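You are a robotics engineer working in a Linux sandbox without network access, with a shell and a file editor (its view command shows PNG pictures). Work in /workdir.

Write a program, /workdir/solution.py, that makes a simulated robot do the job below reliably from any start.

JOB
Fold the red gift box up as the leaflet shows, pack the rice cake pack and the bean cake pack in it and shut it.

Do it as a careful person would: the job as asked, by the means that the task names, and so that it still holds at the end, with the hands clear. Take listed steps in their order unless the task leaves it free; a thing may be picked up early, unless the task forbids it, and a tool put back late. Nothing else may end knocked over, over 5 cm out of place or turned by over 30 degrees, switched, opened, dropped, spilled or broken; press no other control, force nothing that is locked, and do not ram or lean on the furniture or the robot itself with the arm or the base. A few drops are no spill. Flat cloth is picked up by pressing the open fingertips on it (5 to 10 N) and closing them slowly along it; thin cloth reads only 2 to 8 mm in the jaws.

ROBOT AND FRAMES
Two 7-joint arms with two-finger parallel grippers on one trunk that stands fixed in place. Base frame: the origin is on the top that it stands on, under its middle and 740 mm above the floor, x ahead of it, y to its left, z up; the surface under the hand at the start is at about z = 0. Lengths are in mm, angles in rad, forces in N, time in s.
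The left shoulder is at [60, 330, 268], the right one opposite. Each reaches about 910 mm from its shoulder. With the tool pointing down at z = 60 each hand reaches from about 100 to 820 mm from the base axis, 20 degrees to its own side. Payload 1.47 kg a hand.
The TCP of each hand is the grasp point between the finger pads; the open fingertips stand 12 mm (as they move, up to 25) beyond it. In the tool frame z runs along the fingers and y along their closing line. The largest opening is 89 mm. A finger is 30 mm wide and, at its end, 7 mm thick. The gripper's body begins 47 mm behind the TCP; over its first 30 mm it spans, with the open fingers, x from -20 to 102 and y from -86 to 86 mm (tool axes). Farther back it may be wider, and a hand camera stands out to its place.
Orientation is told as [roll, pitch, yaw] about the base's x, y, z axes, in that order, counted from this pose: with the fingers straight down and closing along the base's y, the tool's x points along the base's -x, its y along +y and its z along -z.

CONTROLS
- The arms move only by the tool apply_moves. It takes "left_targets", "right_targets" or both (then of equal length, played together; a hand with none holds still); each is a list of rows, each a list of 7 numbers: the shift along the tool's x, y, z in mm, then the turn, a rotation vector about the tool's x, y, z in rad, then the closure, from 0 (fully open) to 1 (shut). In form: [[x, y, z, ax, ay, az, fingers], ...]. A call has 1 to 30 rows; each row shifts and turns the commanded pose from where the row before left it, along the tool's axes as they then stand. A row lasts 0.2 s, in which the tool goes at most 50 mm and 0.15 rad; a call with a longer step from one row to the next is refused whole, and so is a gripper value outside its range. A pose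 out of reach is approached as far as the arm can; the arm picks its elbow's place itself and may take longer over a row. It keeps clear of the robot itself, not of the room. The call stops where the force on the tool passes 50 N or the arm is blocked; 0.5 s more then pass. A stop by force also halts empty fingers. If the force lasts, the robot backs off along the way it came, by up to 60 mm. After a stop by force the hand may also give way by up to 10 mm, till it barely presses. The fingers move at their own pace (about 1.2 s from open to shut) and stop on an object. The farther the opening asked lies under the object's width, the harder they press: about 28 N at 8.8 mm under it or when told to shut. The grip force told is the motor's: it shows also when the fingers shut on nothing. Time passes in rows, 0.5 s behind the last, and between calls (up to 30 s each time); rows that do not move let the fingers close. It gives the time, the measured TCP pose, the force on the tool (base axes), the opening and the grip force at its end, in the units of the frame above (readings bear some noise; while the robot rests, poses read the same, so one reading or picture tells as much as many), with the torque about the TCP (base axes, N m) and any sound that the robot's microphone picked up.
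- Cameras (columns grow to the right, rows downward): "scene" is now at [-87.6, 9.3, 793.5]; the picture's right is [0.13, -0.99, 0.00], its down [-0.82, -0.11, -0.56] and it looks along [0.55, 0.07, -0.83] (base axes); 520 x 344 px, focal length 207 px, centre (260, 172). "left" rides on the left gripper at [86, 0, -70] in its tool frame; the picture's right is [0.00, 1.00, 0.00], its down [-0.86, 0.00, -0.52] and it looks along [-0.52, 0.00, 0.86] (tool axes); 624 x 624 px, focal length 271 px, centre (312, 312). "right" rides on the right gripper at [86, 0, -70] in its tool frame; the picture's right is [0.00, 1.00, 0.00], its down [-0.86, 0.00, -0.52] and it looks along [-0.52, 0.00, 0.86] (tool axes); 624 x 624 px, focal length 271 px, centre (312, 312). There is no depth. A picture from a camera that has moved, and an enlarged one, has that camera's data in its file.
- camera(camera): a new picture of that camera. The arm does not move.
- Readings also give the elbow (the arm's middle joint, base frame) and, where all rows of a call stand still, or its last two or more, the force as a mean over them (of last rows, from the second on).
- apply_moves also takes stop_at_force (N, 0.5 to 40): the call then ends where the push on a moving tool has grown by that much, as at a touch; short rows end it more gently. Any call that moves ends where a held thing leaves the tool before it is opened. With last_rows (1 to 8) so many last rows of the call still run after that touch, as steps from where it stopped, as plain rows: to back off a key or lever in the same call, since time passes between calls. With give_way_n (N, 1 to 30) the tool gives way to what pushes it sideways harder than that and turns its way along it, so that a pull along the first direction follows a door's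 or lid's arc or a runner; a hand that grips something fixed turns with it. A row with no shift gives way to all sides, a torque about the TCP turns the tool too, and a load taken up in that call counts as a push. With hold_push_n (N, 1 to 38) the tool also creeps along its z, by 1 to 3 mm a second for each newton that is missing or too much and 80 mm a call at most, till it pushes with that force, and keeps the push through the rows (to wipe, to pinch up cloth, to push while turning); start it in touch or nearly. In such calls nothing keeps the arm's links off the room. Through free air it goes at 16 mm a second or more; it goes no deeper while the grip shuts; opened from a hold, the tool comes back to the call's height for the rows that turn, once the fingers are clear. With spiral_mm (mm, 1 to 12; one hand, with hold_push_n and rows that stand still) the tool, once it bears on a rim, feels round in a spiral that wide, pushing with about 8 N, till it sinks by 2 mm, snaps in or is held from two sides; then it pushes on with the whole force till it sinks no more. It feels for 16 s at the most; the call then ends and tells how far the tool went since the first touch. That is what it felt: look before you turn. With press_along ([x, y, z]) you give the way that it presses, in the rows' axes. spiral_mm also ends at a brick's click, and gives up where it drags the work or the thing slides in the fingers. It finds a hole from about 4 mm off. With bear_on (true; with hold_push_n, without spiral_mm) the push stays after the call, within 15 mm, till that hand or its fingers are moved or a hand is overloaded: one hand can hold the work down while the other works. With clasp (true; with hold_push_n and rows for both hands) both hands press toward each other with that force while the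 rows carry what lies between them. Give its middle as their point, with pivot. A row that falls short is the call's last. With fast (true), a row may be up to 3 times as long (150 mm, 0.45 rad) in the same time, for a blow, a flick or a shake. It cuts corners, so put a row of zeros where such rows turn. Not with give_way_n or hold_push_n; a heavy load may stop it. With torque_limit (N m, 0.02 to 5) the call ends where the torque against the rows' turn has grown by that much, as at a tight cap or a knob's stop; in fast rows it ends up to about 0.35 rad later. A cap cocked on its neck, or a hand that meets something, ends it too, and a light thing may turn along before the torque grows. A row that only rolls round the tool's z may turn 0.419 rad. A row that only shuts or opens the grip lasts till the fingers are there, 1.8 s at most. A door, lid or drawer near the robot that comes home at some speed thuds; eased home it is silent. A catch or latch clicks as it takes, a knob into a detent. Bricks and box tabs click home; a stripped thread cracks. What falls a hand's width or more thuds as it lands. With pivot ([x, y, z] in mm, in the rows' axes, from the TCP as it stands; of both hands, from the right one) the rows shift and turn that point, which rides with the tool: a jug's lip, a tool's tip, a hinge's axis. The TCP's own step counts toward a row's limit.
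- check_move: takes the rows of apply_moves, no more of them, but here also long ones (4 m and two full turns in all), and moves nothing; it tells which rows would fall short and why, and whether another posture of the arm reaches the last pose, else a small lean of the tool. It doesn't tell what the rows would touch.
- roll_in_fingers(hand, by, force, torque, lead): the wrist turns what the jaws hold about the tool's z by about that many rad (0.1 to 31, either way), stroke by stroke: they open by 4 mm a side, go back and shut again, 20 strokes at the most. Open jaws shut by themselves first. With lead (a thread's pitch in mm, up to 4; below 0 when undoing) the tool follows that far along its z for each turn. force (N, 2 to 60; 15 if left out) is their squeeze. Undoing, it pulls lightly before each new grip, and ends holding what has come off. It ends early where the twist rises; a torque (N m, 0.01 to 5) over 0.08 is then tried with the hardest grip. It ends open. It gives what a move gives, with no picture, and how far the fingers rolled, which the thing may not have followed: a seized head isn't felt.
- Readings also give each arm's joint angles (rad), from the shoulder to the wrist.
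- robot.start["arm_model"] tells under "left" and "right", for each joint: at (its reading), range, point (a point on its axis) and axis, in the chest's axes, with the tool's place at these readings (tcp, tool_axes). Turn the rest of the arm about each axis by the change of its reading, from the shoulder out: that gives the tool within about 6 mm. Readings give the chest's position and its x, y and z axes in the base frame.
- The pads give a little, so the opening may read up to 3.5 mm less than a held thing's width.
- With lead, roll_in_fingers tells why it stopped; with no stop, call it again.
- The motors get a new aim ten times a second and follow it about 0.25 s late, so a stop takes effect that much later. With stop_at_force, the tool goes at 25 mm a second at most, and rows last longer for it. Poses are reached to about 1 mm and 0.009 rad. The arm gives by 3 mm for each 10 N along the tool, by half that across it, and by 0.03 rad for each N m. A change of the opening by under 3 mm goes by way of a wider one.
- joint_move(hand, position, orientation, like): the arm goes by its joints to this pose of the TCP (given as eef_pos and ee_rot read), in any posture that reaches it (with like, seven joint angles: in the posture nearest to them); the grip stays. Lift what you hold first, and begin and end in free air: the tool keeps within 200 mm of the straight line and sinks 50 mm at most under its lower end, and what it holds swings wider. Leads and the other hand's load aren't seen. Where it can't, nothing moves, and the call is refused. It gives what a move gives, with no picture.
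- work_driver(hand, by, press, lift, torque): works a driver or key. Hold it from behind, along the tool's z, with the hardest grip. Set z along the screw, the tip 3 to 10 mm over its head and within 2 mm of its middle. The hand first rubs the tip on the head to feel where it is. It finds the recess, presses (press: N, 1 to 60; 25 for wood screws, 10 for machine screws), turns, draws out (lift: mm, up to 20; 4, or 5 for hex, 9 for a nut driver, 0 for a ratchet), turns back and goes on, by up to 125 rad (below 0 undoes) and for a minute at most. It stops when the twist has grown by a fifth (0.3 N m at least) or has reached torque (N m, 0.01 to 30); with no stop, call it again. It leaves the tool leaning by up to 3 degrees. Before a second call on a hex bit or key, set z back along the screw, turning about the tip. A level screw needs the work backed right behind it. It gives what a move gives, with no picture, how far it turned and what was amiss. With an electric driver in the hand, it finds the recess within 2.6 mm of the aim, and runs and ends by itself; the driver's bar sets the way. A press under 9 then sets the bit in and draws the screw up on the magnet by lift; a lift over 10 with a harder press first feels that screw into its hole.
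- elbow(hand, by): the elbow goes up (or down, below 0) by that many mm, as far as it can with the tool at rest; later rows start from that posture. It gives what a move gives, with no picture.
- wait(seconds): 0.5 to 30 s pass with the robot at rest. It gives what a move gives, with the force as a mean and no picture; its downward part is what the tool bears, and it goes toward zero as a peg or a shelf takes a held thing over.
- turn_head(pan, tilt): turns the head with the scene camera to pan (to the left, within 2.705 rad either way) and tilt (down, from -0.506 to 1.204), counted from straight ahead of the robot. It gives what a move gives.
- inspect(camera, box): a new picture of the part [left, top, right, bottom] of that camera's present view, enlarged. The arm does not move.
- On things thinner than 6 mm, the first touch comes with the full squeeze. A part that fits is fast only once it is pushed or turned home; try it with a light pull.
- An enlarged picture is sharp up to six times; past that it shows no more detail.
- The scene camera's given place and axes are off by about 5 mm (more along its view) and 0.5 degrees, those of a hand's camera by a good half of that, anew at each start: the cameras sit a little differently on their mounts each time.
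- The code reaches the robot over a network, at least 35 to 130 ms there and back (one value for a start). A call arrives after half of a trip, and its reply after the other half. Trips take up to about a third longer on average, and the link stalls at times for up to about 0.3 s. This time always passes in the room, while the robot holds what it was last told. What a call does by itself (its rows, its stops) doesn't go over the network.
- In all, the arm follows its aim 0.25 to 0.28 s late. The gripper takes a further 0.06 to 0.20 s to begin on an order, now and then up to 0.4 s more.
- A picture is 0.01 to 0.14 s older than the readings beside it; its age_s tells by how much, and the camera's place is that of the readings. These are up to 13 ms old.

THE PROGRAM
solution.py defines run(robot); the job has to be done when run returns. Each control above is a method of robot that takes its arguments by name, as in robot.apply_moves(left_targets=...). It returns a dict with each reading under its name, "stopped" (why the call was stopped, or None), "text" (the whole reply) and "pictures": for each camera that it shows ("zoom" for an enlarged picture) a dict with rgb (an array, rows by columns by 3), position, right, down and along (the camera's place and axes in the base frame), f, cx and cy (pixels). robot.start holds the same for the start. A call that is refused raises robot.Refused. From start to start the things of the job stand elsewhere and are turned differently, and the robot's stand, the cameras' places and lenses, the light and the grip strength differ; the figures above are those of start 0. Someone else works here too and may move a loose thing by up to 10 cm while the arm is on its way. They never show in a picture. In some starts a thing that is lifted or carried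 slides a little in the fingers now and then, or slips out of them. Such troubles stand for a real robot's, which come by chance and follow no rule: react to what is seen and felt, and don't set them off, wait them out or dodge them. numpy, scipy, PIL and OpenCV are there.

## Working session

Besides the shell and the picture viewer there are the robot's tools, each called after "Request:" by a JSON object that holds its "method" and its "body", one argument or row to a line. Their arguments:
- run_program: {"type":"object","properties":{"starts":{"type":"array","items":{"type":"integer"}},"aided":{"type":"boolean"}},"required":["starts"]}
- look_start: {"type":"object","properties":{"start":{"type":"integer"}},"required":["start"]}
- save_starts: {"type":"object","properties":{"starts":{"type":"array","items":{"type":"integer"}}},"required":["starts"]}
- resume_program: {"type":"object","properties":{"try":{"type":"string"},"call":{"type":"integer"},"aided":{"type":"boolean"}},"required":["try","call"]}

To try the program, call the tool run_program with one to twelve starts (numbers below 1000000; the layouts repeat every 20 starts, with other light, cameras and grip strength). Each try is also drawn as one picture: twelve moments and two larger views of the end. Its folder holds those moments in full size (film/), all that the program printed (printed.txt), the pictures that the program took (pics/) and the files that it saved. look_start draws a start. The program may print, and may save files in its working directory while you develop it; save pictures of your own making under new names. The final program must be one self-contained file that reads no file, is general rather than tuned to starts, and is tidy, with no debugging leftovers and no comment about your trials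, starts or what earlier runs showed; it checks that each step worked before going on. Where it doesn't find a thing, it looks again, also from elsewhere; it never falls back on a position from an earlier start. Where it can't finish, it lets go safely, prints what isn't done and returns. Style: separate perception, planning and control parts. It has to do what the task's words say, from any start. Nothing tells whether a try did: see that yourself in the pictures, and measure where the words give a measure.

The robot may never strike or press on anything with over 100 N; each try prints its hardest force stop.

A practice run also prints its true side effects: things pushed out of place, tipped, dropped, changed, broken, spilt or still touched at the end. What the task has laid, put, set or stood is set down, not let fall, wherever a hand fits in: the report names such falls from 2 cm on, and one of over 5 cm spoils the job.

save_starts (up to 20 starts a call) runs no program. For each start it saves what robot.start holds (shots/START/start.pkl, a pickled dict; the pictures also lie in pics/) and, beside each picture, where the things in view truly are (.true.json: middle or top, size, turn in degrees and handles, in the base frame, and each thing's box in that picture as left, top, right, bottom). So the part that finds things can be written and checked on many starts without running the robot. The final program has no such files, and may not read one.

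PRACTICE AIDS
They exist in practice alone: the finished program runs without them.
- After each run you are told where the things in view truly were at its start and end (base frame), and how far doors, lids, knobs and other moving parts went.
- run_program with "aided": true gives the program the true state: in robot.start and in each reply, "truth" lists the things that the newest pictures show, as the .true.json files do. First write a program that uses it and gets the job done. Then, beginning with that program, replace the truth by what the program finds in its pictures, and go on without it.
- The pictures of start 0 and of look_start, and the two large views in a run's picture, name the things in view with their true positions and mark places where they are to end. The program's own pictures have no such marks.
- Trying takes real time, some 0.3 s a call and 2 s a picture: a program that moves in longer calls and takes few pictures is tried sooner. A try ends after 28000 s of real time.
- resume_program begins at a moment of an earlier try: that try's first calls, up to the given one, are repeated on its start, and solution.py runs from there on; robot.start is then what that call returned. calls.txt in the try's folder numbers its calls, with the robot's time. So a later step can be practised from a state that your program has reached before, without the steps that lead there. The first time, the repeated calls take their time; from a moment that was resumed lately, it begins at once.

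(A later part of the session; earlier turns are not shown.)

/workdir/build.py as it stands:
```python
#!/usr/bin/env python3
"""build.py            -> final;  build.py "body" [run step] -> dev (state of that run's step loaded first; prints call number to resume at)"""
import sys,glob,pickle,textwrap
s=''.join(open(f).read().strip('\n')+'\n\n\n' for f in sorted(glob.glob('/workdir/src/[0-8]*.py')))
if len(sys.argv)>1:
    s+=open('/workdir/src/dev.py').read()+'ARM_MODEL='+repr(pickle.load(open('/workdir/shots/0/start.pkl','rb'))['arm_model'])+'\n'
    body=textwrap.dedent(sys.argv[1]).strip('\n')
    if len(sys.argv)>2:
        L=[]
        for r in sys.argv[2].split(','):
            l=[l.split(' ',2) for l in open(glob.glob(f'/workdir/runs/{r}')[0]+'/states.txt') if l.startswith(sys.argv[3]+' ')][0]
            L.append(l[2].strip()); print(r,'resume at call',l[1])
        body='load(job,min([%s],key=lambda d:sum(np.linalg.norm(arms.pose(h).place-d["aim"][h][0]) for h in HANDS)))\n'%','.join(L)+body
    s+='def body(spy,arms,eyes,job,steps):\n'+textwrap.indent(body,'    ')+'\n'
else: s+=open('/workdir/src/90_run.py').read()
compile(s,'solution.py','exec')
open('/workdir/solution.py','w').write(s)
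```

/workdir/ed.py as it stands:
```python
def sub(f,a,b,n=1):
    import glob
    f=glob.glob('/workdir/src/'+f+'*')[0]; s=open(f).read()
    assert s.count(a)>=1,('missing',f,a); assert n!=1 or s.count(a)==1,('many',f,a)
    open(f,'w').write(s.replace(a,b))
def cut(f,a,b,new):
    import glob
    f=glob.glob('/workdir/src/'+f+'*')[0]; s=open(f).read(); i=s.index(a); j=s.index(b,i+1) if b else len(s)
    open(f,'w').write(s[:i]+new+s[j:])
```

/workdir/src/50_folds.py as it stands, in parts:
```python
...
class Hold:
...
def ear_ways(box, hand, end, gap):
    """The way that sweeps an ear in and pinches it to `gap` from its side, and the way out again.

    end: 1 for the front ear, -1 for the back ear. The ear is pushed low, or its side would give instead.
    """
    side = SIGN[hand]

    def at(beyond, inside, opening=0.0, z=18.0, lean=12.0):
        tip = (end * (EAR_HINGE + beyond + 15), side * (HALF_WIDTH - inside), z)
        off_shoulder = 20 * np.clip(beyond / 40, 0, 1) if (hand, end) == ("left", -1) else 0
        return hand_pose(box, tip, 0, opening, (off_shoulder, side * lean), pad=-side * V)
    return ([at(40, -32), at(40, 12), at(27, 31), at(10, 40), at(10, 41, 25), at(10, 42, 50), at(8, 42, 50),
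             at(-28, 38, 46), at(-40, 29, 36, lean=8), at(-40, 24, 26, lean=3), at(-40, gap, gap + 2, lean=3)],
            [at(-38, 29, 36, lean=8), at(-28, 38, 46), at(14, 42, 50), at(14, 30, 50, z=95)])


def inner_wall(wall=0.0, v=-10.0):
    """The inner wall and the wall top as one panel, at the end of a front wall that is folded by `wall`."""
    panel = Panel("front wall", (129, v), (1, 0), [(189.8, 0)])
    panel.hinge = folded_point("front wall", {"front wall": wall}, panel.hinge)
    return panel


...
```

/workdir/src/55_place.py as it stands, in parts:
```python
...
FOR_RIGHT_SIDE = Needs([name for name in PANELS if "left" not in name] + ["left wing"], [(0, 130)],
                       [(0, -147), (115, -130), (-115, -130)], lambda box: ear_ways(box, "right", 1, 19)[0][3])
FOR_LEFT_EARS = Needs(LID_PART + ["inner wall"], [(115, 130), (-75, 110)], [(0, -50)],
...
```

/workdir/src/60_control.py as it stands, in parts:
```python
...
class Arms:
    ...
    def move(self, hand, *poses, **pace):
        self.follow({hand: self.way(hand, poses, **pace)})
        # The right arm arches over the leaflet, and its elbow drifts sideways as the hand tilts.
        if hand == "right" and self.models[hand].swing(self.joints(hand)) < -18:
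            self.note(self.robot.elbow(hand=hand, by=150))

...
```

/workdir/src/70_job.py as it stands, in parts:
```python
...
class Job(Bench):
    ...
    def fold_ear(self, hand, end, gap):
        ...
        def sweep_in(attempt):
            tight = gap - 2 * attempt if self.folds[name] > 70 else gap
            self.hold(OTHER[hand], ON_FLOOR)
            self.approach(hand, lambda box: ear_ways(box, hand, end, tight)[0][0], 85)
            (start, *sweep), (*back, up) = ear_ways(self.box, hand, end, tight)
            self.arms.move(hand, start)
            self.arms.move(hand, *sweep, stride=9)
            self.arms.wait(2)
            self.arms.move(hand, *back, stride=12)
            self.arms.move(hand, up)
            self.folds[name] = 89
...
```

```bash
cd /workdir && export OMP_NUM_THREADS=1 OPENBLAS_NUM_THREADS=1 && python3 - <<'E'
from ed import *
cut('50','    return ([at(40, -32), at(40, 12)','def inner_wall','''    return ([at(40, -48, z=95), at(40, -32)],
            [at(40, 12), at(27, 31), at(10, 40), at(10, 41, 25), at(10, 42, 50), at(8, 42, 50),
             at(-28, 38, 46), at(-40, 29, 36, lean=8), at(-40, 24, 26, lean=3), at(-40, gap, gap + 2, lean=3)],
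            [at(-38, 29, 36, lean=8), at(-28, 38, 46), at(14, 42, 50), at(14, 30, 50, z=95)])


''')
sub('50','"""The way that sweeps an ear in and pinches it to `gap` from its side, and the way out again.','"""The way down beside an ear, the way that sweeps it in and pinches it to `gap` from its side, and the way out.')
sub('55','ear_ways(box, "right", 1, 19)[0][3])','ear_ways(box, "right", 1, 19)[1][2])')
sub('70','''ear_ways(box, hand, end, tight)[0][0], 85)
            (start, *sweep), (*back, up) = ear_ways(self.box, hand, end, tight)
            self.arms.move(hand, start)
''','''ear_ways(box, hand, end, tight)[0][0], 95)
            down, sweep, (*back, up) = ear_ways(self.box, hand, end, tight)
            self.arms.move(hand, *down, stride=14)
''')
E
sed -n 58,80p src/50_folds.py; sed -n 98,122p src/40_arm.py
```

```text
def ear_ways(box, hand, end, gap):
    """The way down beside an ear, the way that sweeps it in and pinches it to `gap` from its side, and the way out.

    end: 1 for the front ear, -1 for the back ear. The ear is pushed low, or its side would give instead.
    """
    side = SIGN[hand]

    def at(beyond, inside, opening=0.0, z=18.0, lean=12.0):
        tip = (end * (EAR_HINGE + beyond + 15), side * (HALF_WIDTH - inside), z)
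        off_shoulder = 20 * np.clip(beyond / 40, 0, 1) if (hand, end) == ("left", -1) else 0
        return hand_pose(box, tip, 0, opening, (off_shoulder, side * lean), pad=-side * V)
    return ([at(40, -48, z=95), at(40, -32)],
            [at(40, 12), at(27, 31), at(10, 40), at(10, 41, 25), at(10, 42, 50), at(8, 42, 50),
             at(-28, 38, 46), at(-40, 29, 36, lean=8), at(-40, 24, 26, lean=3), at(-40, gap, gap + 2, lean=3)],
            [at(-38, 29, 36, lean=8), at(-28, 38, 46), at(14, 42, 50), at(14, 30, 50, z=95)])


def inner_wall(wall=0.0, v=-10.0):
    """The inner wall and the wall top as one panel, at the end of a front wall that is folded by `wall`."""
    panel = Panel("front wall", (129, v), (1, 0), [(189.8, 0)])
    panel.hinge = folded_point("front wall", {"front wall": wall}, panel.hinge)
        places = self.forward(angles)[0] - self.points[0]
        left = unit(np.cross(UP, places[5]))
        return np.degrees(np.arctan2(places[3] @ left, places[3] @ np.cross(unit(places[5]), left)))

    def legs(self, first, last, splits=5):
        """Postures up to `last` such that the tool neither sinks nor strays between them."""
        middle = (first + last) / 2
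        (a, a_axes), (b, b_axes), (m, m_axes) = (self.forward(angles) for angles in (first, last, middle))
        place, down = (a[7] + b[7]) / 2, unit(a_axes[:, 2] + b_axes[:, 2])
        if not splits or (place[2] - m[7, 2] < 10 and np.linalg.norm(place - m[7]) < 45):
            return [last]
        axes = Rotation.from_rotvec(np.cross(m_axes[:, 2], down)).as_matrix() @ m_axes

        def wishes(angles, places):
            # What still sinks after some splits takes the upper arm through upright: the tool swings out instead.
            level = np.append(500 * (angles - middle)[:3], 5 * (places[7, 2] - place[2]))
            return np.append(3 * (angles - middle), level * (splits <= 2))
        halfway, _ = self.solve(Pose(place, axes, 0), middle, wishes)
        return self.legs(first, halfway, splits - 1) + self.legs(halfway, last, splits - 1)
```

```bash
cd /workdir && ./build.py "steps()"
```

```text
(no output)
```

Request:
{"method": "run_program", "body": {
  "starts": [199,219,174,141,148,150,151,152,155,156,157,158],
  "aided": true
}}

```text
start 199: the simulator could not run this start; take another

start 219: the program ran to its end; ended at 752 s after 626 calls; force stops 0; side effects: none; picture: runs/068_start219/film.png
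truly, at the start (base frame, mm): red gift box middle [472.0, 247.0, 2.0], turned 92.0 degrees; rice cake pack middle [767.0, 24.0, 17.0], turned 154.0 degrees; red gift box inside top [470.0, 247.0, 3.0], turned 92.0 degrees; bean cake pack middle [722.0, -66.0, 17.0], turned 154.0 degrees; red gift box right back ear middle [378.0, 362.0, 2.0], turned to 0.0 degrees (shut 90.0, open 0.0); red gift box right side middle [469.0, 365.0, 2.0], turned to -0.0 degrees (shut 90.0, open 0.0); red gift box back wall middle [377.0, 245.0, 2.0], turned to -0.0 degrees (shut 90.0, open 0.0); red gift box right lid wing middle [282.0, 346.0, 2.0], turned to 0.0 degrees (shut 90.0, open 0.0); red gift box lid middle [288.0, 242.0, 2.0], turned to -0.0 degrees (shut 90.0, open 0.0); red gift box right front ear middle [559.0, 367.0, 2.0], turned to -0.0 degrees (shut 90.0, open 0.0); red gift box front wall middle [567.0, 250.0, 2.0], turned to -0.0 degrees (shut 90.0, open 0.0); red gift box left back ear middle [385.0, 128.0, 2.0], turned to 0.0 degrees (shut 90.0, open 0.0); red gift box left side middle [475.0, 130.0, 2.0], turned to -0.0 degrees (shut 90.0, open 0.0); red gift box wall top middle [600.0, 251.0, 2.0], turned to 0.0 degrees (shut 90.0, open 0.0); red gift box left lid wing middle [288.0, 138.0, 2.0], turned to 0.0 degrees (shut 90.0, open 0.0); red gift box lid flap middle [203.0, 240.0, 2.0], turned to -0.0 degrees (shut 90.0, open 0.0)
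truly, at the end (base frame, mm): red gift box middle [413.0, 194.0, 2.0], turned 98.0 degrees; red gift box left lid wing middle [419.0, 113.0, 38.0], turned to 92.3 degrees (shut 90.0, open 0.0); red gift box right lid wing middle [397.0, 273.0, 38.0], turned to 93.5 degrees (shut 90.0, open 0.0); red gift box left side middle [425.0, 108.0, 32.0], turned to 89.6 degrees (shut 90.0, open 0.0); red gift box right side middle [401.0, 280.0, 32.0], turned to 89.7 degrees (shut 90.0, open 0.0); leaflet middle [366.0, -73.0, 133.0], turned -173.0 degrees; red gift box left front ear middle [481.0, 145.0, 32.0], turned to 89.6 degrees (shut 90.0, open 0.0); red gift box wall top middle [473.0, 202.0, 63.0], turned to 88.0 degrees (shut 90.0, open 0.0); red gift box lid middle [406.0, 193.0, 60.0], turned to 94.2 degrees (shut 90.0, open 0.0); red gift box left back ear middle [360.0, 129.0, 32.0], turned to 89.5 degrees (shut 90.0, open 0.0); red gift box inner wall middle [470.0, 202.0, 33.0], turned to 91.4 degrees (shut 90.0, open 0.0); red gift box lid flap middle [465.0, 201.0, 32.0], turned to 85.7 degrees (shut 90.0, open 0.0); red gift box front wall middle [477.0, 203.0, 32.0], turned to 89.5 degrees (shut 90.0, open 0.0); red gift box back wall middle [348.0, 185.0, 32.0], turned to 88.1 degrees (shut 90.0, open 0.0); bamboo board middle [744.0, -21.0, 6.0], turned 154.0 degrees
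truly, parts that move: red gift box right back ear turns from 90 (shut) to 0 (open) degrees: 0 at the start, -5.5 to 159.3 on the way, 89.5 at the end; red gift box right side turns from 90 (shut) to 0 (open) degrees: -0 at the start, -0 to 137.5 on the way, 89.7 at the end; red gift box back wall turns from 90 (shut) to 0 (open) degrees: -0 at the start, -0.9 to 90.4 on the way, 88.1 at the end; red gift box right lid wing turns from 90 (shut) to 0 (open) degrees: 0 at the start, 0 to 163.9 on the way, 93.5 at the end; red gift box lid turns from 90 (shut) to 0 (open) degrees: -0 at the start, -0.1 to 94.2 on the way, 94.2 at the end; red gift box right front ear turns from 90 (shut) to 0 (open) degrees: -0 at the start, -5.5 to 159 on the way, 89.6 at the end; red gift box front wall turns from 90 (shut) to 0 (open) degrees: -0 at the start, -0 to 91.1 on the way, 89.5 at the end; red gift box left back ear turns from 90 (shut) to 0 (open) degrees: 0 at the start, -3.4 to 155.4 on the way, 89.5 at the end
DONE 626 512:ng left the tool; the commanded pose is now the measured one

start 174: the program ran to its end; ended at 777 s after 657 calls; force stops 0; side effects: none; picture: runs/068_start174/film.png
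truly, at the start (base frame, mm): red gift box middle [429.0, -56.0, 2.0], turned 53.0 degrees; rice cake pack middle [738.0, -263.0, 17.0], turned -141.0 degrees; red gift box inside top [427.0, -55.0, 3.0], turned 53.0 degrees; bean cake pack middle [801.0, -340.0, 17.0], turned -141.0 degrees; red gift box right back ear middle [428.0, 92.0, 2.0], turned to 0.0 degrees (shut 90.0, open 0.0); red gift box right side middle [500.0, 37.0, 2.0], turned to -0.0 degrees (shut 90.0, open 0.0); red gift box back wall middle [354.0, 2.0, 2.0], turned to -0.0 degrees (shut 90.0, open 0.0); red gift box right front ear middle [572.0, -18.0, 2.0], turned to -0.0 degrees (shut 90.0, open 0.0); red gift box right lid wing middle [343.0, 141.0, 2.0], turned to 0.0 degrees (shut 90.0, open 0.0); leaflet middle [222.0, -256.0, 133.0], turned 133.0 degrees; red gift box lid middle [283.0, 57.0, 2.0], turned to -0.0 degrees (shut 90.0, open 0.0); red gift box front wall middle [504.0, -113.0, 2.0], turned to -0.0 degrees (shut 90.0, open 0.0); red gift box wall top middle [531.0, -134.0, 2.0], turned to -0.0 degrees (shut 90.0, open 0.0); red gift box left back ear middle [286.0, -94.0, 2.0], turned to 0.0 degrees (shut 90.0, open 0.0); red gift box left side middle [358.0, -149.0, 2.0], turned to -0.0 degrees (shut 90.0, open 0.0); red gift box inner wall middle [557.0, -154.0, 2.0], turned to -0.0 degrees (shut 90.0, open 0.0)
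truly, at the end (base frame, mm): red gift box middle [416.0, 14.0, 2.0], turned 65.0 degrees; red gift box left lid wing middle [377.0, -58.0, 40.0], turned to 93.0 degrees (shut 90.0, open 0.0); red gift box right lid wing middle [446.0, 88.0, 40.0], turned to 94.6 degrees (shut 90.0, open 0.0); red gift box left side middle [379.0, -65.0, 32.0], turned to 89.4 degrees (shut 90.0, open 0.0); red gift box right side middle [453.0, 92.0, 32.0], turned to 89.7 degrees (shut 90.0, open 0.0); red gift box wall top middle [471.0, -12.0, 63.0], turned to 86.7 degrees (shut 90.0, open 0.0); red gift box lid middle [410.0, 17.0, 62.0], turned to 92.6 degrees (shut 90.0, open 0.0); leaflet middle [234.0, -246.0, 133.0], turned 131.0 degrees; red gift box left back ear middle [336.0, -12.0, 32.0], turned to 89.5 degrees (shut 90.0, open 0.0); red gift box lid flap middle [464.0, -9.0, 35.0], turned to 87.2 degrees (shut 90.0, open 0.0); red gift box inner wall middle [468.0, -11.0, 33.0], turned to 92.6 degrees (shut 90.0, open 0.0); red gift box front wall middle [474.0, -14.0, 32.0], turned to 89.6 degrees (shut 90.0, open 0.0); red gift box back wall middle [357.0, 41.0, 32.0], turned to 88.0 degrees (shut 90.0, open 0.0)
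truly, parts that move: red gift box right back ear turns from 90 (shut) to 0 (open) degrees: 0 at the start, -4.1 to 160.4 on the way, 89.5 at the end; red gift box right side turns from 90 (shut) to 0 (open) degrees: -0 at the start, -0 to 136.7 on the way, 89.7 at the end; red gift box back wall turns from 90 (shut) to 0 (open) degrees: -0 at the start, -0.4 to 88.7 on the way, 88 at the end; red gift box right front ear turns from 90 (shut) to 0 (open) degrees: -0 at the start, -4.1 to 162.9 on the way, 89.6 at the end; red gift box right lid wing turns from 90 (shut) to 0 (open) degrees: 0 at the start, 0 to 165 on the way, 94.6 at the end; red gift box lid turns from 90 (shut) to 0 (open) degrees: -0 at the start, -0.1 to 92.7 on the way, 92.6 at the end; red gift box front wall turns from 90 (shut) to 0 (open) degrees: -0 at the start, -0 to 91.1 on the way, 89.6 at the end; red gift box wall top turns from 90 (shut) to 0 (open) degrees: -0 at the start, -0 to 89.4 on the way, 86.7 at the end
DONE 655 608:ose now lies on the row's line, as far along as the tool got

start 141: the program ran to its end; ended at 663 s after 559 calls; force stops 0; side effects: none; picture: runs/068_start141/film.png
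truly, at the start (base frame, mm): red gift box middle [294.0, 168.0, 2.0], turned 95.0 degrees; rice cake pack middle [631.0, 221.0, 17.0], turned -56.0 degrees; red gift box inside top [292.0, 168.0, 3.0], turned 95.0 degrees; bean cake pack middle [713.0, 277.0, 17.0], turned -56.0 degrees; red gift box left front ear middle [394.0, 60.0, 2.0], turned to -0.0 degrees (shut 90.0, open 0.0); leaflet middle [283.0, -90.0, 133.0], turned -174.0 degrees; red gift box inner wall middle [455.0, 183.0, 2.0], turned to -0.0 degrees (shut 90.0, open 0.0); red gift box wall top middle [422.0, 180.0, 2.0], turned to -0.0 degrees (shut 90.0, open 0.0); red gift box front wall middle [388.0, 177.0, 2.0], turned to -0.0 degrees (shut 90.0, open 0.0); red gift box left side middle [304.0, 52.0, 2.0], turned to -0.0 degrees (shut 90.0, open 0.0); red gift box right front ear middle [374.0, 293.0, 2.0], turned to -0.0 degrees (shut 90.0, open 0.0); red gift box right side middle [284.0, 285.0, 2.0], turned to -0.0 degrees (shut 90.0, open 0.0); red gift box right back ear middle [194.0, 277.0, 2.0], turned to 0.0 degrees (shut 90.0, open 0.0); bamboo board middle [672.0, 249.0, 6.0], turned -56.0 degrees; red gift box left back ear middle [215.0, 44.0, 2.0], turned to 0.0 degrees (shut 90.0, open 0.0); racket charging dock middle [840.0, -230.0, 301.0], turned -90.0 degrees
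truly, at the end (base frame, mm): red gift box middle [415.0, 193.0, 2.0], turned 96.0 degrees; red gift box left lid wing middle [419.0, 112.0, 40.0], turned to 93.1 degrees (shut 90.0, open 0.0); red gift box right lid wing middle [403.0, 272.0, 40.0], turned to 94.5 degrees (shut 90.0, open 0.0); red gift box left side middle [423.0, 106.0, 32.0], turned to 89.3 degrees (shut 90.0, open 0.0); red gift box right side middle [406.0, 279.0, 32.0], turned to 89.8 degrees (shut 90.0, open 0.0); red gift box left front ear middle [481.0, 142.0, 32.0], turned to 89.6 degrees (shut 90.0, open 0.0); red gift box wall top middle [475.0, 199.0, 63.0], turned to 87.9 degrees (shut 90.0, open 0.0); red gift box lid middle [408.0, 192.0, 62.0], turned to 92.5 degrees (shut 90.0, open 0.0); red gift box left back ear middle [360.0, 129.0, 32.0], turned to 89.5 degrees (shut 90.0, open 0.0); red gift box lid flap middle [467.0, 198.0, 36.0], turned to 87.4 degrees (shut 90.0, open 0.0); red gift box inner wall middle [472.0, 198.0, 33.0], turned to 91.5 degrees (shut 90.0, open 0.0); red gift box front wall middle [479.0, 199.0, 32.0], turned to 89.5 degrees (shut 90.0, open 0.0); red gift box back wall middle [350.0, 186.0, 32.0], turned to 88.0 degrees (shut 90.0, open 0.0); leaflet middle [283.0, -90.0, 133.0], turned -174.0 degrees; bamboo board middle [672.0, 249.0, 6.0], turned -56.0 degrees
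truly, parts that move: red gift box left front ear turns from 90 (shut) to 0 (open) degrees: -0 at the start, -4.5 to 156.7 on the way, 89.6 at the end; red gift box inner wall turns from 90 (shut) to 0 (open) degrees: -0 at the start, -0 to 118.6 on the way, 91.5 at the end; red gift box wall top turns from 90 (shut) to 0 (open) degrees: -0 at the start, -0 to 90 on the way, 87.9 at the end; red gift box front wall turns from 90 (shut) to 0 (open) degrees: -0 at the start, -0 to 90.8 on the way, 89.5 at the end; red gift box left side turns from 90 (shut) to 0 (open) degrees: -0 at the start, -0 to 137 on the way, 89.3 at the end; red gift box right front ear turns from 90 (shut) to 0 (open) degrees: -0 at the start, -4.5 to 161.6 on the way, 89.6 at the end; red gift box right side turns from 90 (shut) to 0 (open) degrees: -0 at the start, -0 to 137 on the way, 89.8 at the end; red gift box right back ear turns from 90 (shut) to 0 (open) degrees: 0 at the start, -4.5 to 158.9 on the way, 89.5 at the end
DONE 559

start 148: the simulator could not run this start; take another

start 150: the program ran to its end; ended at 694 s after 575 calls; force stops 0; side effects: none; picture: runs/068_start150/film.png
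truly, at the start (base frame, mm): red gift box middle [384.0, 172.0, 2.0], turned 79.0 degrees; rice cake pack middle [783.0, 119.0, 17.0], turned 1.0 degrees; red gift box inside top [383.0, 173.0, 3.0], turned 79.0 degrees; bean cake pack middle [781.0, 219.0, 17.0], turned 1.0 degrees; red gift box right side middle [406.0, 287.0, 2.0], turned to -0.0 degrees (shut 90.0, open 0.0); leaflet middle [360.0, -83.0, 133.0], turned -180.0 degrees; red gift box right back ear middle [317.0, 304.0, 2.0], turned to 0.0 degrees (shut 90.0, open 0.0); red gift box right front ear middle [494.0, 271.0, 2.0], turned to -0.0 degrees (shut 90.0, open 0.0); red gift box left front ear middle [451.0, 41.0, 2.0], turned to -0.0 degrees (shut 90.0, open 0.0); red gift box right lid wing middle [219.0, 309.0, 2.0], turned to 0.0 degrees (shut 90.0, open 0.0); red gift box back wall middle [291.0, 190.0, 2.0], turned to -0.0 degrees (shut 90.0, open 0.0); red gift box front wall middle [477.0, 155.0, 2.0], turned to -0.0 degrees (shut 90.0, open 0.0); red gift box wall top middle [511.0, 149.0, 2.0], turned to -0.0 degrees (shut 90.0, open 0.0); red gift box left side middle [362.0, 57.0, 2.0], turned to -0.0 degrees (shut 90.0, open 0.0); red gift box inner wall middle [543.0, 142.0, 2.0], turned to -0.0 degrees (shut 90.0, open 0.0); red gift box lid middle [203.0, 207.0, 2.0], turned to -0.0 degrees (shut 90.0, open 0.0)
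truly, at the end (base frame, mm): red gift box middle [439.0, 190.0, 2.0], turned 93.0 degrees; red gift box right lid wing middle [430.0, 270.0, 40.0], turned to 94.2 degrees (shut 90.0, open 0.0); red gift box left lid wing middle [439.0, 109.0, 40.0], turned to 91.9 degrees (shut 90.0, open 0.0); red gift box right side middle [434.0, 276.0, 32.0], turned to 89.7 degrees (shut 90.0, open 0.0); red gift box left side middle [444.0, 103.0, 32.0], turned to 89.4 degrees (shut 90.0, open 0.0); red gift box left front ear middle [503.0, 136.0, 32.0], turned to 89.6 degrees (shut 90.0, open 0.0); red gift box wall top middle [500.0, 193.0, 63.0], turned to 88.0 degrees (shut 90.0, open 0.0); leaflet middle [360.0, -84.0, 133.0], turned -180.0 degrees; red gift box lid middle [432.0, 190.0, 62.0], turned to 92.8 degrees (shut 90.0, open 0.0); red gift box left back ear middle [381.0, 129.0, 32.0], turned to 89.5 degrees (shut 90.0, open 0.0); red gift box lid flap middle [491.0, 193.0, 35.0], turned to 87.1 degrees (shut 90.0, open 0.0); red gift box inner wall middle [496.0, 193.0, 33.0], turned to 91.3 degrees (shut 90.0, open 0.0); red gift box front wall middle [503.0, 194.0, 32.0], turned to 89.5 degrees (shut 90.0, open 0.0); red gift box back wall middle [374.0, 186.0, 32.0], turned to 88.0 degrees (shut 90.0, open 0.0); bamboo board middle [782.0, 169.0, 6.0], turned 1.0 degrees
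truly, parts that move: red gift box right side turns from 90 (shut) to 0 (open) degrees: -0 at the start, -0 to 137 on the way, 89.7 at the end; red gift box right back ear turns from 90 (shut) to 0 (open) degrees: 0 at the start, -4.5 to 158.9 on the way, 89.5 at the end; red gift box right front ear turns from 90 (shut) to 0 (open) degrees: -0 at the start, -4.6 to 159.1 on the way, 89.6 at the end; red gift box left front ear turns from 90 (shut) to 0 (open) degrees: -0 at the start, -4.1 to 157.7 on the way, 89.6 at the end; red gift box right lid wing turns from 90 (shut) to 0 (open) degrees: 0 at the start, 0 to 164.8 on the way, 94.2 at the end; red gift box back wall turns from 90 (shut) to 0 (open) degrees: -0 at the start, -1 to 90.4 on the way, 88 at the end; red gift box front wall turns from 90 (shut) to 0 (open) degrees: -0 at the start, -0 to 91.5 on the way, 89.5 at the end; red gift box wall top turns from 90 (shut) to 0 (open) degrees: -0 at the start, -0 to 90.4 on the way, 88 at the end
DONE 575 463:ng left the tool; the commanded pose is now the measured one

start 151: the program ran to its end; ended at 686 s after 565 calls; force stops 0; side effects: none; picture: runs/068_start151/film.png
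truly, at the start (base frame, mm): red gift box middle [304.0, 176.0, 2.0], turned 103.0 degrees; rice cake pack middle [699.0, 120.0, 17.0], turned 135.0 degrees; red gift box inside top [302.0, 175.0, 3.0], turned 103.0 degrees; bean cake pack middle [628.0, 50.0, 17.0], turned 135.0 degrees; leaflet middle [283.0, -121.0, 133.0], turned 174.0 degrees; red gift box left front ear middle [418.0, 82.0, 2.0], turned to -0.0 degrees (shut 90.0, open 0.0); red gift box inner wall middle [462.0, 212.0, 2.0], turned to -0.0 degrees (shut 90.0, open 0.0); red gift box right front ear middle [365.0, 310.0, 2.0], turned to -0.0 degrees (shut 90.0, open 0.0); red gift box wall top middle [429.0, 205.0, 2.0], turned to -0.0 degrees (shut 90.0, open 0.0); red gift box left side middle [330.0, 61.0, 2.0], turned to -0.0 degrees (shut 90.0, open 0.0); red gift box front wall middle [396.0, 197.0, 2.0], turned to -0.0 degrees (shut 90.0, open 0.0); red gift box left back ear middle [242.0, 41.0, 2.0], turned to 0.0 degrees (shut 90.0, open 0.0); red gift box right side middle [277.0, 290.0, 2.0], turned to -0.0 degrees (shut 90.0, open 0.0); bamboo board middle [664.0, 85.0, 6.0], turned 135.0 degrees; red gift box back wall middle [211.0, 154.0, 2.0], turned to -0.0 degrees (shut 90.0, open 0.0); red gift box left lid wing middle [145.0, 32.0, 2.0], turned to 0.0 degrees (shut 90.0, open 0.0)
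truly, at the end (base frame, mm): red gift box middle [443.0, 144.0, 2.0], turned 84.0 degrees; red gift box left lid wing middle [430.0, 64.0, 41.0], turned to 92.7 degrees (shut 90.0, open 0.0); red gift box right lid wing middle [448.0, 224.0, 41.0], turned to 93.6 degrees (shut 90.0, open 0.0); red gift box left side middle [434.0, 57.0, 32.0], turned to 89.3 degrees (shut 90.0, open 0.0); red gift box right side middle [453.0, 230.0, 32.0], turned to 89.5 degrees (shut 90.0, open 0.0); red gift box left front ear middle [497.0, 80.0, 32.0], turned to 89.6 degrees (shut 90.0, open 0.0); red gift box wall top middle [504.0, 137.0, 63.0], turned to 88.1 degrees (shut 90.0, open 0.0); red gift box lid middle [436.0, 145.0, 63.0], turned to 92.0 degrees (shut 90.0, open 0.0); red gift box left back ear middle [376.0, 94.0, 32.0], turned to 89.5 degrees (shut 90.0, open 0.0); red gift box lid flap middle [496.0, 138.0, 37.0], turned to 87.9 degrees (shut 90.0, open 0.0); red gift box inner wall middle [500.0, 137.0, 33.0], turned to 91.2 degrees (shut 90.0, open 0.0); red gift box front wall middle [507.0, 137.0, 32.0], turned to 89.5 degrees (shut 90.0, open 0.0); leaflet middle [283.0, -121.0, 133.0], turned 174.0 degrees; red gift box back wall middle [379.0, 151.0, 32.0], turned to 87.9 degrees (shut 90.0, open 0.0); bamboo board middle [664.0, 85.0, 6.0], turned 135.0 degrees; racket charging dock middle [840.0, -230.0, 301.0], turned -90.0 degrees
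truly, parts that move: red gift box left front ear turns from 90 (shut) to 0 (open) degrees: -0 at the start, -5 to 156.5 on the way, 89.6 at the end; red gift box inner wall turns from 90 (shut) to 0 (open) degrees: -0 at the start, -0 to 117.8 on the way, 91.2 at the end; red gift box right front ear turns from 90 (shut) to 0 (open) degrees: -0 at the start, -5.9 to 160.5 on the way, 89.6 at the end; red gift box wall top turns from 90 (shut) to 0 (open) degrees: -0 at the start, -0 to 90.3 on the way, 88.1 at the end; red gift box left side turns from 90 (shut) to 0 (open) degrees: -0 at the start, -0 to 137.2 on the way, 89.3 at the end; red gift box front wall turns from 90 (shut) to 0 (open) degrees: -0 at the start, -0 to 90.9 on the way, 89.5 at the end; red gift box left back ear turns from 90 (shut) to 0 (open) degrees: 0 at the start, -5 to 156.7 on the way, 89.5 at the end; red gift box right side turns from 90 (shut) to 0 (open) degrees: -0 at the start, -0 to 137.7 on the way, 89.5 at the end
DONE 565

start 152: the program ran to its end; ended at 712 s after 560 calls; force stops 0; side effects: none; picture: runs/068_start152/film.png
truly, at the start (base frame, mm): red gift box middle [319.0, 161.0, 2.0], turned 70.0 degrees; rice cake pack middle [735.0, 51.0, 17.0], turned 152.0 degrees; red gift box inside top [317.0, 162.0, 3.0], turned 70.0 degrees; bean cake pack middle [688.0, -38.0, 17.0], turned 152.0 degrees; red gift box right side middle [359.0, 271.0, 2.0], turned to -0.0 degrees (shut 90.0, open 0.0); red gift box right front ear middle [443.0, 240.0, 2.0], turned to -0.0 degrees (shut 90.0, open 0.0); red gift box right back ear middle [274.0, 302.0, 2.0], turned to 0.0 degrees (shut 90.0, open 0.0); red gift box front wall middle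 [408.0, 129.0, 2.0], turned to -0.0 degrees (shut 90.0, open 0.0); red gift box wall top middle [439.0, 117.0, 2.0], turned to -0.0 degrees (shut 90.0, open 0.0); red gift box back wall middle [230.0, 194.0, 2.0], turned to -0.0 degrees (shut 90.0, open 0.0); red gift box inner wall middle [471.0, 106.0, 2.0], turned to -0.0 degrees (shut 90.0, open 0.0); red gift box right lid wing middle [178.0, 323.0, 2.0], turned to 0.0 degrees (shut 90.0, open 0.0); red gift box lid middle [145.0, 224.0, 2.0], turned to -0.0 degrees (shut 90.0, open 0.0); red gift box left side middle [278.0, 51.0, 2.0], turned to -0.0 degrees (shut 90.0, open 0.0); red gift box left front ear middle [363.0, 20.0, 2.0], turned to -0.0 degrees (shut 90.0, open 0.0); red gift box left back ear middle [194.0, 82.0, 2.0], turned to 0.0 degrees (shut 90.0, open 0.0)
truly, at the end (base frame, mm): red gift box middle [451.0, 176.0, 2.0], turned 89.0 degrees; red gift box left lid wing middle [446.0, 95.0, 38.0], turned to 93.0 degrees (shut 90.0, open 0.0); red gift box right lid wing middle [447.0, 257.0, 38.0], turned to 93.5 degrees (shut 90.0, open 0.0); red gift box left side middle [451.0, 89.0, 32.0], turned to 89.6 degrees (shut 90.0, open 0.0); red gift box right side middle [452.0, 263.0, 32.0], turned to 89.8 degrees (shut 90.0, open 0.0); red gift box left front ear middle [512.0, 118.0, 32.0], turned to 89.6 degrees (shut 90.0, open 0.0); red gift box wall top middle [512.0, 175.0, 63.0], turned to 87.6 degrees (shut 90.0, open 0.0); red gift box lid middle [444.0, 176.0, 60.0], turned to 94.2 degrees (shut 90.0, open 0.0); red gift box left back ear middle [390.0, 119.0, 32.0], turned to 89.5 degrees (shut 90.0, open 0.0); red gift box inner wall middle [509.0, 175.0, 33.0], turned to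 91.7 degrees (shut 90.0, open 0.0); red gift box lid flap middle [504.0, 175.0, 32.0], turned to 85.7 degrees (shut 90.0, open 0.0); red gift box front wall middle [516.0, 175.0, 32.0], turned to 89.5 degrees (shut 90.0, open 0.0); leaflet middle [319.0, -104.0, 133.0], turned 179.0 degrees; red gift box back wall middle [386.0, 177.0, 32.0], turned to 88.1 degrees (shut 90.0, open 0.0); bamboo board middle [712.0, 7.0, 6.0], turned 152.0 degrees
truly, parts that move: red gift box right side turns from 90 (shut) to 0 (open) degrees: -0 at the start, -0 to 137 on the way, 89.8 at the end; red gift box right front ear turns from 90 (shut) to 0 (open) degrees: -0 at the start, -4.5 to 159 on the way, 89.6 at the end; red gift box right back ear turns from 90 (shut) to 0 (open) degrees: 0 at the start, -4.5 to 159.4 on the way, 89.5 at the end; red gift box front wall turns from 90 (shut) to 0 (open) degrees: -0 at the start, -0 to 91.2 on the way, 89.5 at the end; red gift box wall top turns from 90 (shut) to 0 (open) degrees: -0 at the start, -0 to 90.3 on the way, 87.6 at the end; red gift box back wall turns from 90 (shut) to 0 (open) degrees: -0 at the start, -0.9 to 90.4 on the way, 88.1 at the end; red gift box inner wall turns from 90 (shut) to 0 (open) degrees: -0 at the start, -0 to 122 on the way, 91.7 at the end; red gift box right lid wing turns from 90 (shut) to 0 (open) degrees: 0 at the start, 0 to 163.1 on the way, 93.5 at the end
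DONE 560

start 155: the program ran to its end; ended at 720 s after 582 calls; force stops 0; side effects: none; picture: runs/068_start155/film.png
truly, at the start (base frame, mm): red gift box middle [362.0, 175.0, 2.0], turned 90.0 degrees; rice cake pack middle [830.0, 100.0, 17.0], turned 131.0 degrees; red gift box inside top [360.0, 175.0, 3.0], turned 90.0 degrees; bean cake pack middle [755.0, 34.0, 17.0], turned 131.0 degrees; leaflet middle [344.0, -85.0, 133.0], turned 176.0 degrees; red gift box right front ear middle [452.0, 292.0, 2.0], turned to -0.0 degrees (shut 90.0, open 0.0); red gift box right side middle [361.0, 292.0, 2.0], turned to -0.0 degrees (shut 90.0, open 0.0); red gift box right back ear middle [271.0, 292.0, 2.0], turned to 0.0 degrees (shut 90.0, open 0.0); red gift box left side middle [362.0, 58.0, 2.0], turned to -0.0 degrees (shut 90.0, open 0.0); red gift box front wall middle [456.0, 175.0, 2.0], turned to -0.0 degrees (shut 90.0, open 0.0); red gift box left front ear middle [452.0, 58.0, 2.0], turned to -0.0 degrees (shut 90.0, open 0.0); red gift box wall top middle [490.0, 175.0, 2.0], turned to -0.0 degrees (shut 90.0, open 0.0); red gift box left back ear middle [272.0, 58.0, 2.0], turned to 0.0 degrees (shut 90.0, open 0.0); red gift box inner wall middle [524.0, 175.0, 2.0], turned to -0.0 degrees (shut 90.0, open 0.0); red gift box back wall middle [267.0, 175.0, 2.0], turned to -0.0 degrees (shut 90.0, open 0.0); red gift box right lid wing middle [174.0, 279.0, 2.0], turned to 0.0 degrees (shut 90.0, open 0.0)
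truly, at the end (base frame, mm): red gift box middle [447.0, 179.0, 2.0], turned 90.0 degrees; red gift box left lid wing middle [443.0, 98.0, 40.0], turned to 92.4 degrees (shut 90.0, open 0.0); red gift box right lid wing middle [442.0, 259.0, 40.0], turned to 95.3 degrees (shut 90.0, open 0.0); red gift box left side middle [447.0, 92.0, 32.0], turned to 89.4 degrees (shut 90.0, open 0.0); red gift box right side middle [447.0, 265.0, 32.0], turned to 90.7 degrees (shut 90.0, open 0.0); red gift box left front ear middle [508.0, 122.0, 32.0], turned to 89.6 degrees (shut 90.0, open 0.0); red gift box wall top middle [508.0, 179.0, 63.0], turned to 87.6 degrees (shut 90.0, open 0.0); red gift box lid middle [440.0, 179.0, 62.0], turned to 92.8 degrees (shut 90.0, open 0.0); leaflet middle [344.0, -85.0, 133.0], turned 176.0 degrees; red gift box left back ear middle [386.0, 121.0, 32.0], turned to 89.5 degrees (shut 90.0, open 0.0); red gift box lid flap middle [500.0, 179.0, 35.0], turned to 87.1 degrees (shut 90.0, open 0.0); red gift box inner wall middle [504.0, 179.0, 33.0], turned to 91.8 degrees (shut 90.0, open 0.0); red gift box front wall middle [511.0, 179.0, 32.0], turned to 89.5 degrees (shut 90.0, open 0.0); red gift box back wall middle [382.0, 179.0, 32.0], turned to 88.0 degrees (shut 90.0, open 0.0); bamboo board middle [792.0, 67.0, 6.0], turned 131.0 degrees
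truly, parts that move: red gift box right front ear turns from 90 (shut) to 0 (open) degrees: -0 at the start, -4.6 to 160.9 on the way, 89.6 at the end; red gift box right side turns from 90 (shut) to 0 (open) degrees: -0 at the start, -0 to 137 on the way, 90.7 at the end; red gift box right back ear turns from 90 (shut) to 0 (open) degrees: 0 at the start, -4.6 to 159 on the way, 89.5 at the end; red gift box left side turns from 90 (shut) to 0 (open) degrees: -0 at the start, -0 to 136.9 on the way, 89.4 at the end; red gift box front wall turns from 90 (shut) to 0 (open) degrees: -0 at the start, -0 to 91 on the way, 89.5 at the end; red gift box left front ear turns from 90 (shut) to 0 (open) degrees: -0 at the start, -4.4 to 155.5 on the way, 89.6 at the end; red gift box wall top turns from 90 (shut) to 0 (open) degrees: -0 at the start, -0 to 89.8 on the way, 87.6 at the end; red gift box left back ear turns from 90 (shut) to 0 (open) degrees: 0 at the start, -4.4 to 156.3 on the way, 89.5 at the end
DONE 582

start 156: the program ran to its end; ended at 704 s after 569 calls; force stops 0; side effects: none; picture: runs/068_start156/film.png
truly, at the start (base frame, mm): red gift box middle [293.0, 151.0, 2.0], turned 82.0 degrees; rice cake pack middle [643.0, 46.0, 17.0], turned 3.0 degrees; red gift box inside top [291.0, 151.0, 3.0], turned 82.0 degrees; bean cake pack middle [638.0, 146.0, 17.0], turned 3.0 degrees; leaflet middle [315.0, -101.0, 133.0], turned 178.0 degrees; red gift box right front ear middle [399.0, 254.0, 2.0], turned to -0.0 degrees (shut 90.0, open 0.0); red gift box left front ear middle [366.0, 22.0, 2.0], turned to -0.0 degrees (shut 90.0, open 0.0); red gift box right side middle [309.0, 267.0, 2.0], turned to -0.0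 degrees (shut 90.0, open 0.0); red gift box left side middle [276.0, 35.0, 2.0], turned to -0.0 degrees (shut 90.0, open 0.0); red gift box wall top middle [420.0, 133.0, 2.0], turned to -0.0 degrees (shut 90.0, open 0.0); red gift box inner wall middle [453.0, 128.0, 2.0], turned to -0.0 degrees (shut 90.0, open 0.0); red gift box front wall middle [387.0, 138.0, 2.0], turned to -0.0 degrees (shut 90.0, open 0.0); red gift box right back ear middle [220.0, 279.0, 2.0], turned to 0.0 degrees (shut 90.0, open 0.0); red gift box left back ear middle [187.0, 48.0, 2.0], turned to 0.0 degrees (shut 90.0, open 0.0); red gift box back wall middle [199.0, 164.0, 2.0], turned to -0.0 degrees (shut 90.0, open 0.0); bamboo board middle [640.0, 96.0, 6.0], turned 3.0 degrees
truly, at the end (base frame, mm): red gift box middle [443.0, 183.0, 2.0], turned 92.0 degrees; red gift box left lid wing middle [441.0, 102.0, 40.0], turned to 92.2 degrees (shut 90.0, open 0.0); red gift box right lid wing middle [437.0, 263.0, 40.0], turned to 95.0 degrees (shut 90.0, open 0.0); red gift box left side middle [445.0, 97.0, 32.0], turned to 89.4 degrees (shut 90.0, open 0.0); red gift box right side middle [441.0, 270.0, 32.0], turned to 89.8 degrees (shut 90.0, open 0.0); red gift box left front ear middle [506.0, 128.0, 32.0], turned to 89.6 degrees (shut 90.0, open 0.0); red gift box wall top middle [504.0, 185.0, 63.0], turned to 88.2 degrees (shut 90.0, open 0.0); red gift box lid middle [436.0, 183.0, 62.0], turned to 92.6 degrees (shut 90.0, open 0.0); red gift box left back ear middle [384.0, 124.0, 32.0], turned to 89.5 degrees (shut 90.0, open 0.0); red gift box lid flap middle [496.0, 185.0, 35.0], turned to 87.2 degrees (shut 90.0, open 0.0); red gift box inner wall middle [500.0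, 185.0, 33.0], turned to 91.2 degrees (shut 90.0, open 0.0); red gift box front wall middle [507.0, 185.0, 32.0], turned to 89.5 degrees (shut 90.0, open 0.0); leaflet middle [315.0, -101.0, 133.0], turned 178.0 degrees; red gift box back wall middle [378.0, 182.0, 32.0], turned to 88.0 degrees (shut 90.0, open 0.0); bamboo board middle [640.0, 96.0, 6.0], turned 3.0 degrees; racket charging dock middle [840.0, -230.0, 301.0], turned -90.0 degrees
truly, parts that move: red gift box right front ear turns from 90 (shut) to 0 (open) degrees: -0 at the start, -5.4 to 161.3 on the way, 89.6 at the end; red gift box left front ear turns from 90 (shut) to 0 (open) degrees: -0 at the start, -5 to 155.9 on the way, 89.6 at the end; red gift box right side turns from 90 (shut) to 0 (open) degrees: -0 at the start, -0 to 137.2 on the way, 89.8 at the end; red gift box left side turns from 90 (shut) to 0 (open) degrees: -0 at the start, -0 to 137.2 on the way, 89.4 at the end; red gift box wall top turns from 90 (shut) to 0 (open) degrees: -0 at the start, -0 to 90.3 on the way, 88.2 at the end; red gift box inner wall turns from 90 (shut) to 0 (open) degrees: -0 at the start, -0 to 117.2 on the way, 91.2 at the end; red gift box front wall turns from 90 (shut) to 0 (open) degrees: -0 at the start, -0 to 90.9 on the way, 89.5 at the end; red gift box right back ear turns from 90 (shut) to 0 (open) degrees: 0 at the start, -5.4 to 159.3 on the way, 89.5 at the end
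DONE 569

start 157: the program ran to its end; ended at 718 s after 559 calls; force stops 0; side effects: none; picture: runs/068_start157/film.png
truly, at the start (base frame, mm): red gift box middle [277.0, 158.0, 2.0], turned 85.0 degrees; rice cake pack middle [741.0, 249.0, 17.0], turned 128.0 degrees; red gift box inside top [276.0, 158.0, 3.0], turned 85.0 degrees; bean cake pack middle [662.0, 187.0, 17.0], turned 128.0 degrees; leaflet middle [280.0, -108.0, 133.0], turned 173.0 degrees; red gift box left front ear middle [358.0, 34.0, 2.0], turned to -0.0 degrees (shut 90.0, open 0.0); red gift box inner wall middle [439.0, 145.0, 2.0], turned to -0.0 degrees (shut 90.0, open 0.0); red gift box wall top middle [406.0, 147.0, 2.0], turned to -0.0 degrees (shut 90.0, open 0.0); red gift box front wall middle [372.0, 150.0, 2.0], turned to -0.0 degrees (shut 90.0, open 0.0); red gift box right front ear middle [377.0, 267.0, 2.0], turned to -0.0 degrees (shut 90.0, open 0.0); red gift box left side middle [268.0, 41.0, 2.0], turned to -0.0 degrees (shut 90.0, open 0.0); red gift box right side middle [287.0, 275.0, 2.0], turned to -0.0 degrees (shut 90.0, open 0.0); red gift box right back ear middle [197.0, 282.0, 2.0], turned to 0.0 degrees (shut 90.0, open 0.0); red gift box left back ear middle [178.0, 48.0, 2.0], turned to 0.0 degrees (shut 90.0, open 0.0); bamboo board middle [702.0, 218.0, 6.0], turned 128.0 degrees; red gift box back wall middle [183.0, 165.0, 2.0], turned to -0.0 degrees (shut 90.0, open 0.0)
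truly, at the end (base frame, mm): red gift box middle [447.0, 157.0, 2.0], turned 86.0 degrees; red gift box left lid wing middle [438.0, 77.0, 41.0], turned to 92.8 degrees (shut 90.0, open 0.0); red gift box right lid wing middle [448.0, 238.0, 41.0], turned to 93.9 degrees (shut 90.0, open 0.0); red gift box left side middle [441.0, 70.0, 32.0], turned to 89.3 degrees (shut 90.0, open 0.0); red gift box right side middle [453.0, 244.0, 32.0], turned to 89.6 degrees (shut 90.0, open 0.0); red gift box left front ear middle [504.0, 96.0, 32.0], turned to 89.6 degrees (shut 90.0, open 0.0); red gift box wall top middle [508.0, 153.0, 63.0], turned to 88.1 degrees (shut 90.0, open 0.0); red gift box lid middle [440.0, 157.0, 63.0], turned to 91.8 degrees (shut 90.0, open 0.0); red gift box left back ear middle [382.0, 104.0, 32.0], turned to 89.5 degrees (shut 90.0, open 0.0); red gift box lid flap middle [500.0, 154.0, 37.0], turned to 88.0 degrees (shut 90.0, open 0.0); red gift box inner wall middle [504.0, 153.0, 33.0], turned to 91.3 degrees (shut 90.0, open 0.0); red gift box front wall middle [511.0, 153.0, 32.0], turned to 89.5 degrees (shut 90.0, open 0.0); leaflet middle [280.0, -108.0, 133.0], turned 173.0 degrees; red gift box back wall middle [382.0, 161.0, 32.0], turned to 87.9 degrees (shut 90.0, open 0.0); bamboo board middle [702.0, 218.0, 6.0], turned 128.0 degrees; racket charging dock middle [840.0, -230.0, 301.0], turned -90.0 degrees
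truly, parts that move: red gift box left front ear turns from 90 (shut) to 0 (open) degrees: -0 at the start, -4.6 to 156.3 on the way, 89.6 at the end; red gift box inner wall turns from 90 (shut) to 0 (open) degrees: -0 at the start, -0 to 121.6 on the way, 91.3 at the end; red gift box wall top turns from 90 (shut) to 0 (open) degrees: -0 at the start, -0 to 90.2 on the way, 88.1 at the end; red gift box front wall turns from 90 (shut) to 0 (open) degrees: -0 at the start, -0 to 91.2 on the way, 89.5 at the end; red gift box right front ear turns from 90 (shut) to 0 (open) degrees: -0 at the start, -5.6 to 159.6 on the way, 89.6 at the end; red gift box left side turns from 90 (shut) to 0 (open) degrees: -0 at the start, -0 to 137.1 on the way, 89.3 at the end; red gift box right side turns from 90 (shut) to 0 (open) degrees: -0 at the start, -0 to 137.6 on the way, 89.6 at the end; red gift box right back ear turns from 90 (shut) to 0 (open) degrees: 0 at the start, -5.6 to 158.7 on the way, 89.5 at the end
DONE 559

start 158: the program ran to its end; ended at 675 s after 558 calls; force stops 0; side effects: none; picture: runs/068_start158/film.png
truly, at the start (base frame, mm): red gift box middle [299.0, 174.0, 2.0], turned 87.0 degrees; rice cake pack middle [720.0, 129.0, 17.0], turned 138.0 degrees; red gift box inside top [297.0, 174.0, 3.0], turned 87.0 degrees; bean cake pack middle [653.0, 54.0, 17.0], turned 138.0 degrees; red gift box right front ear middle [394.0, 286.0, 2.0], turned to -0.0 degrees (shut 90.0, open 0.0); leaflet middle [308.0, -96.0, 133.0], turned -178.0 degrees; red gift box right side middle [304.0, 291.0, 2.0], turned to -0.0 degrees (shut 90.0, open 0.0); red gift box wall top middle [427.0, 167.0, 2.0], turned to -0.0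 degrees (shut 90.0, open 0.0); red gift box front wall middle [393.0, 169.0, 2.0], turned to -0.0 degrees (shut 90.0, open 0.0); red gift box inner wall middle [460.0, 166.0, 2.0], turned to -0.0 degrees (shut 90.0, open 0.0); red gift box left front ear middle [383.0, 52.0, 2.0], turned to -0.0 degrees (shut 90.0, open 0.0); red gift box right back ear middle [214.0, 295.0, 2.0], turned to 0.0 degrees (shut 90.0, open 0.0); red gift box back wall middle [204.0, 178.0, 2.0], turned to -0.0 degrees (shut 90.0, open 0.0); bamboo board middle [686.0, 91.0, 6.0], turned 138.0 degrees; racket charging dock middle [840.0, -230.0, 301.0], turned -90.0 degrees; red gift box left side middle [293.0, 57.0, 2.0], turned to -0.0 degrees (shut 90.0, open 0.0)
truly, at the end (base frame, mm): red gift box middle [434.0, 185.0, 2.0], turned 93.0 degrees; red gift box right lid wing middle [426.0, 265.0, 39.0], turned to 93.9 degrees (shut 90.0, open 0.0); red gift box left lid wing middle [434.0, 104.0, 39.0], turned to 92.9 degrees (shut 90.0, open 0.0); red gift box right side middle [430.0, 272.0, 32.0], turned to 89.6 degrees (shut 90.0, open 0.0); red gift box left side middle [439.0, 98.0, 32.0], turned to 89.5 degrees (shut 90.0, open 0.0); red gift box left front ear middle [498.0, 131.0, 32.0], turned to 89.6 degrees (shut 90.0, open 0.0); red gift box wall top middle [495.0, 188.0, 63.0], turned to 87.6 degrees (shut 90.0, open 0.0); red gift box lid middle [427.0, 185.0, 61.0], turned to 93.2 degrees (shut 90.0, open 0.0); red gift box left back ear middle [376.0, 125.0, 32.0], turned to 89.5 degrees (shut 90.0, open 0.0); red gift box lid flap middle [487.0, 187.0, 34.0], turned to 86.7 degrees (shut 90.0, open 0.0); red gift box inner wall middle [492.0, 188.0, 33.0],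 turned to 91.7 degrees (shut 90.0, open 0.0); red gift box front wall middle [499.0, 188.0, 32.0], turned to 89.5 degrees (shut 90.0, open 0.0); leaflet middle [308.0, -96.0, 133.0], turned -178.0 degrees; red gift box back wall middle [369.0, 182.0, 32.0], turned to 88.0 degrees (shut 90.0, open 0.0); bamboo board middle [686.0, 91.0, 6.0], turned 138.0 degrees; racket charging dock middle [840.0, -230.0, 301.0], turned -90.0 degrees
truly, parts that move: red gift box right front ear turns from 90 (shut) to 0 (open) degrees: -0 at the start, -6.4 to 159.5 on the way, 89.6 at the end; red gift box right side turns from 90 (shut) to 0 (open) degrees: -0 at the start, -0 to 137.9 on the way, 89.6 at the end; red gift box wall top turns from 90 (shut) to 0 (open) degrees: -0 at the start, -0 to 89.9 on the way, 87.6 at the end; red gift box front wall turns from 90 (shut) to 0 (open) degrees: -0 at the start, -0 to 90.9 on the way, 89.5 at the end; red gift box inner wall turns from 90 (shut) to 0 (open) degrees: -0 at the start, -0 to 122 on the way, 91.7 at the end; red gift box left front ear turns from 90 (shut) to 0 (open) degrees: -0 at the start, -3.3 to 155.1 on the way, 89.6 at the end; red gift box right back ear turns from 90 (shut) to 0 (open) degrees: 0 at the start, -6.3 to 158.5 on the way, 89.5 at the end; red gift box back wall turns from 90 (shut) to 0 (open) degrees: -0 at the start, -0.9 to 90.4 on the way, 88 at the end
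DONE 558
```

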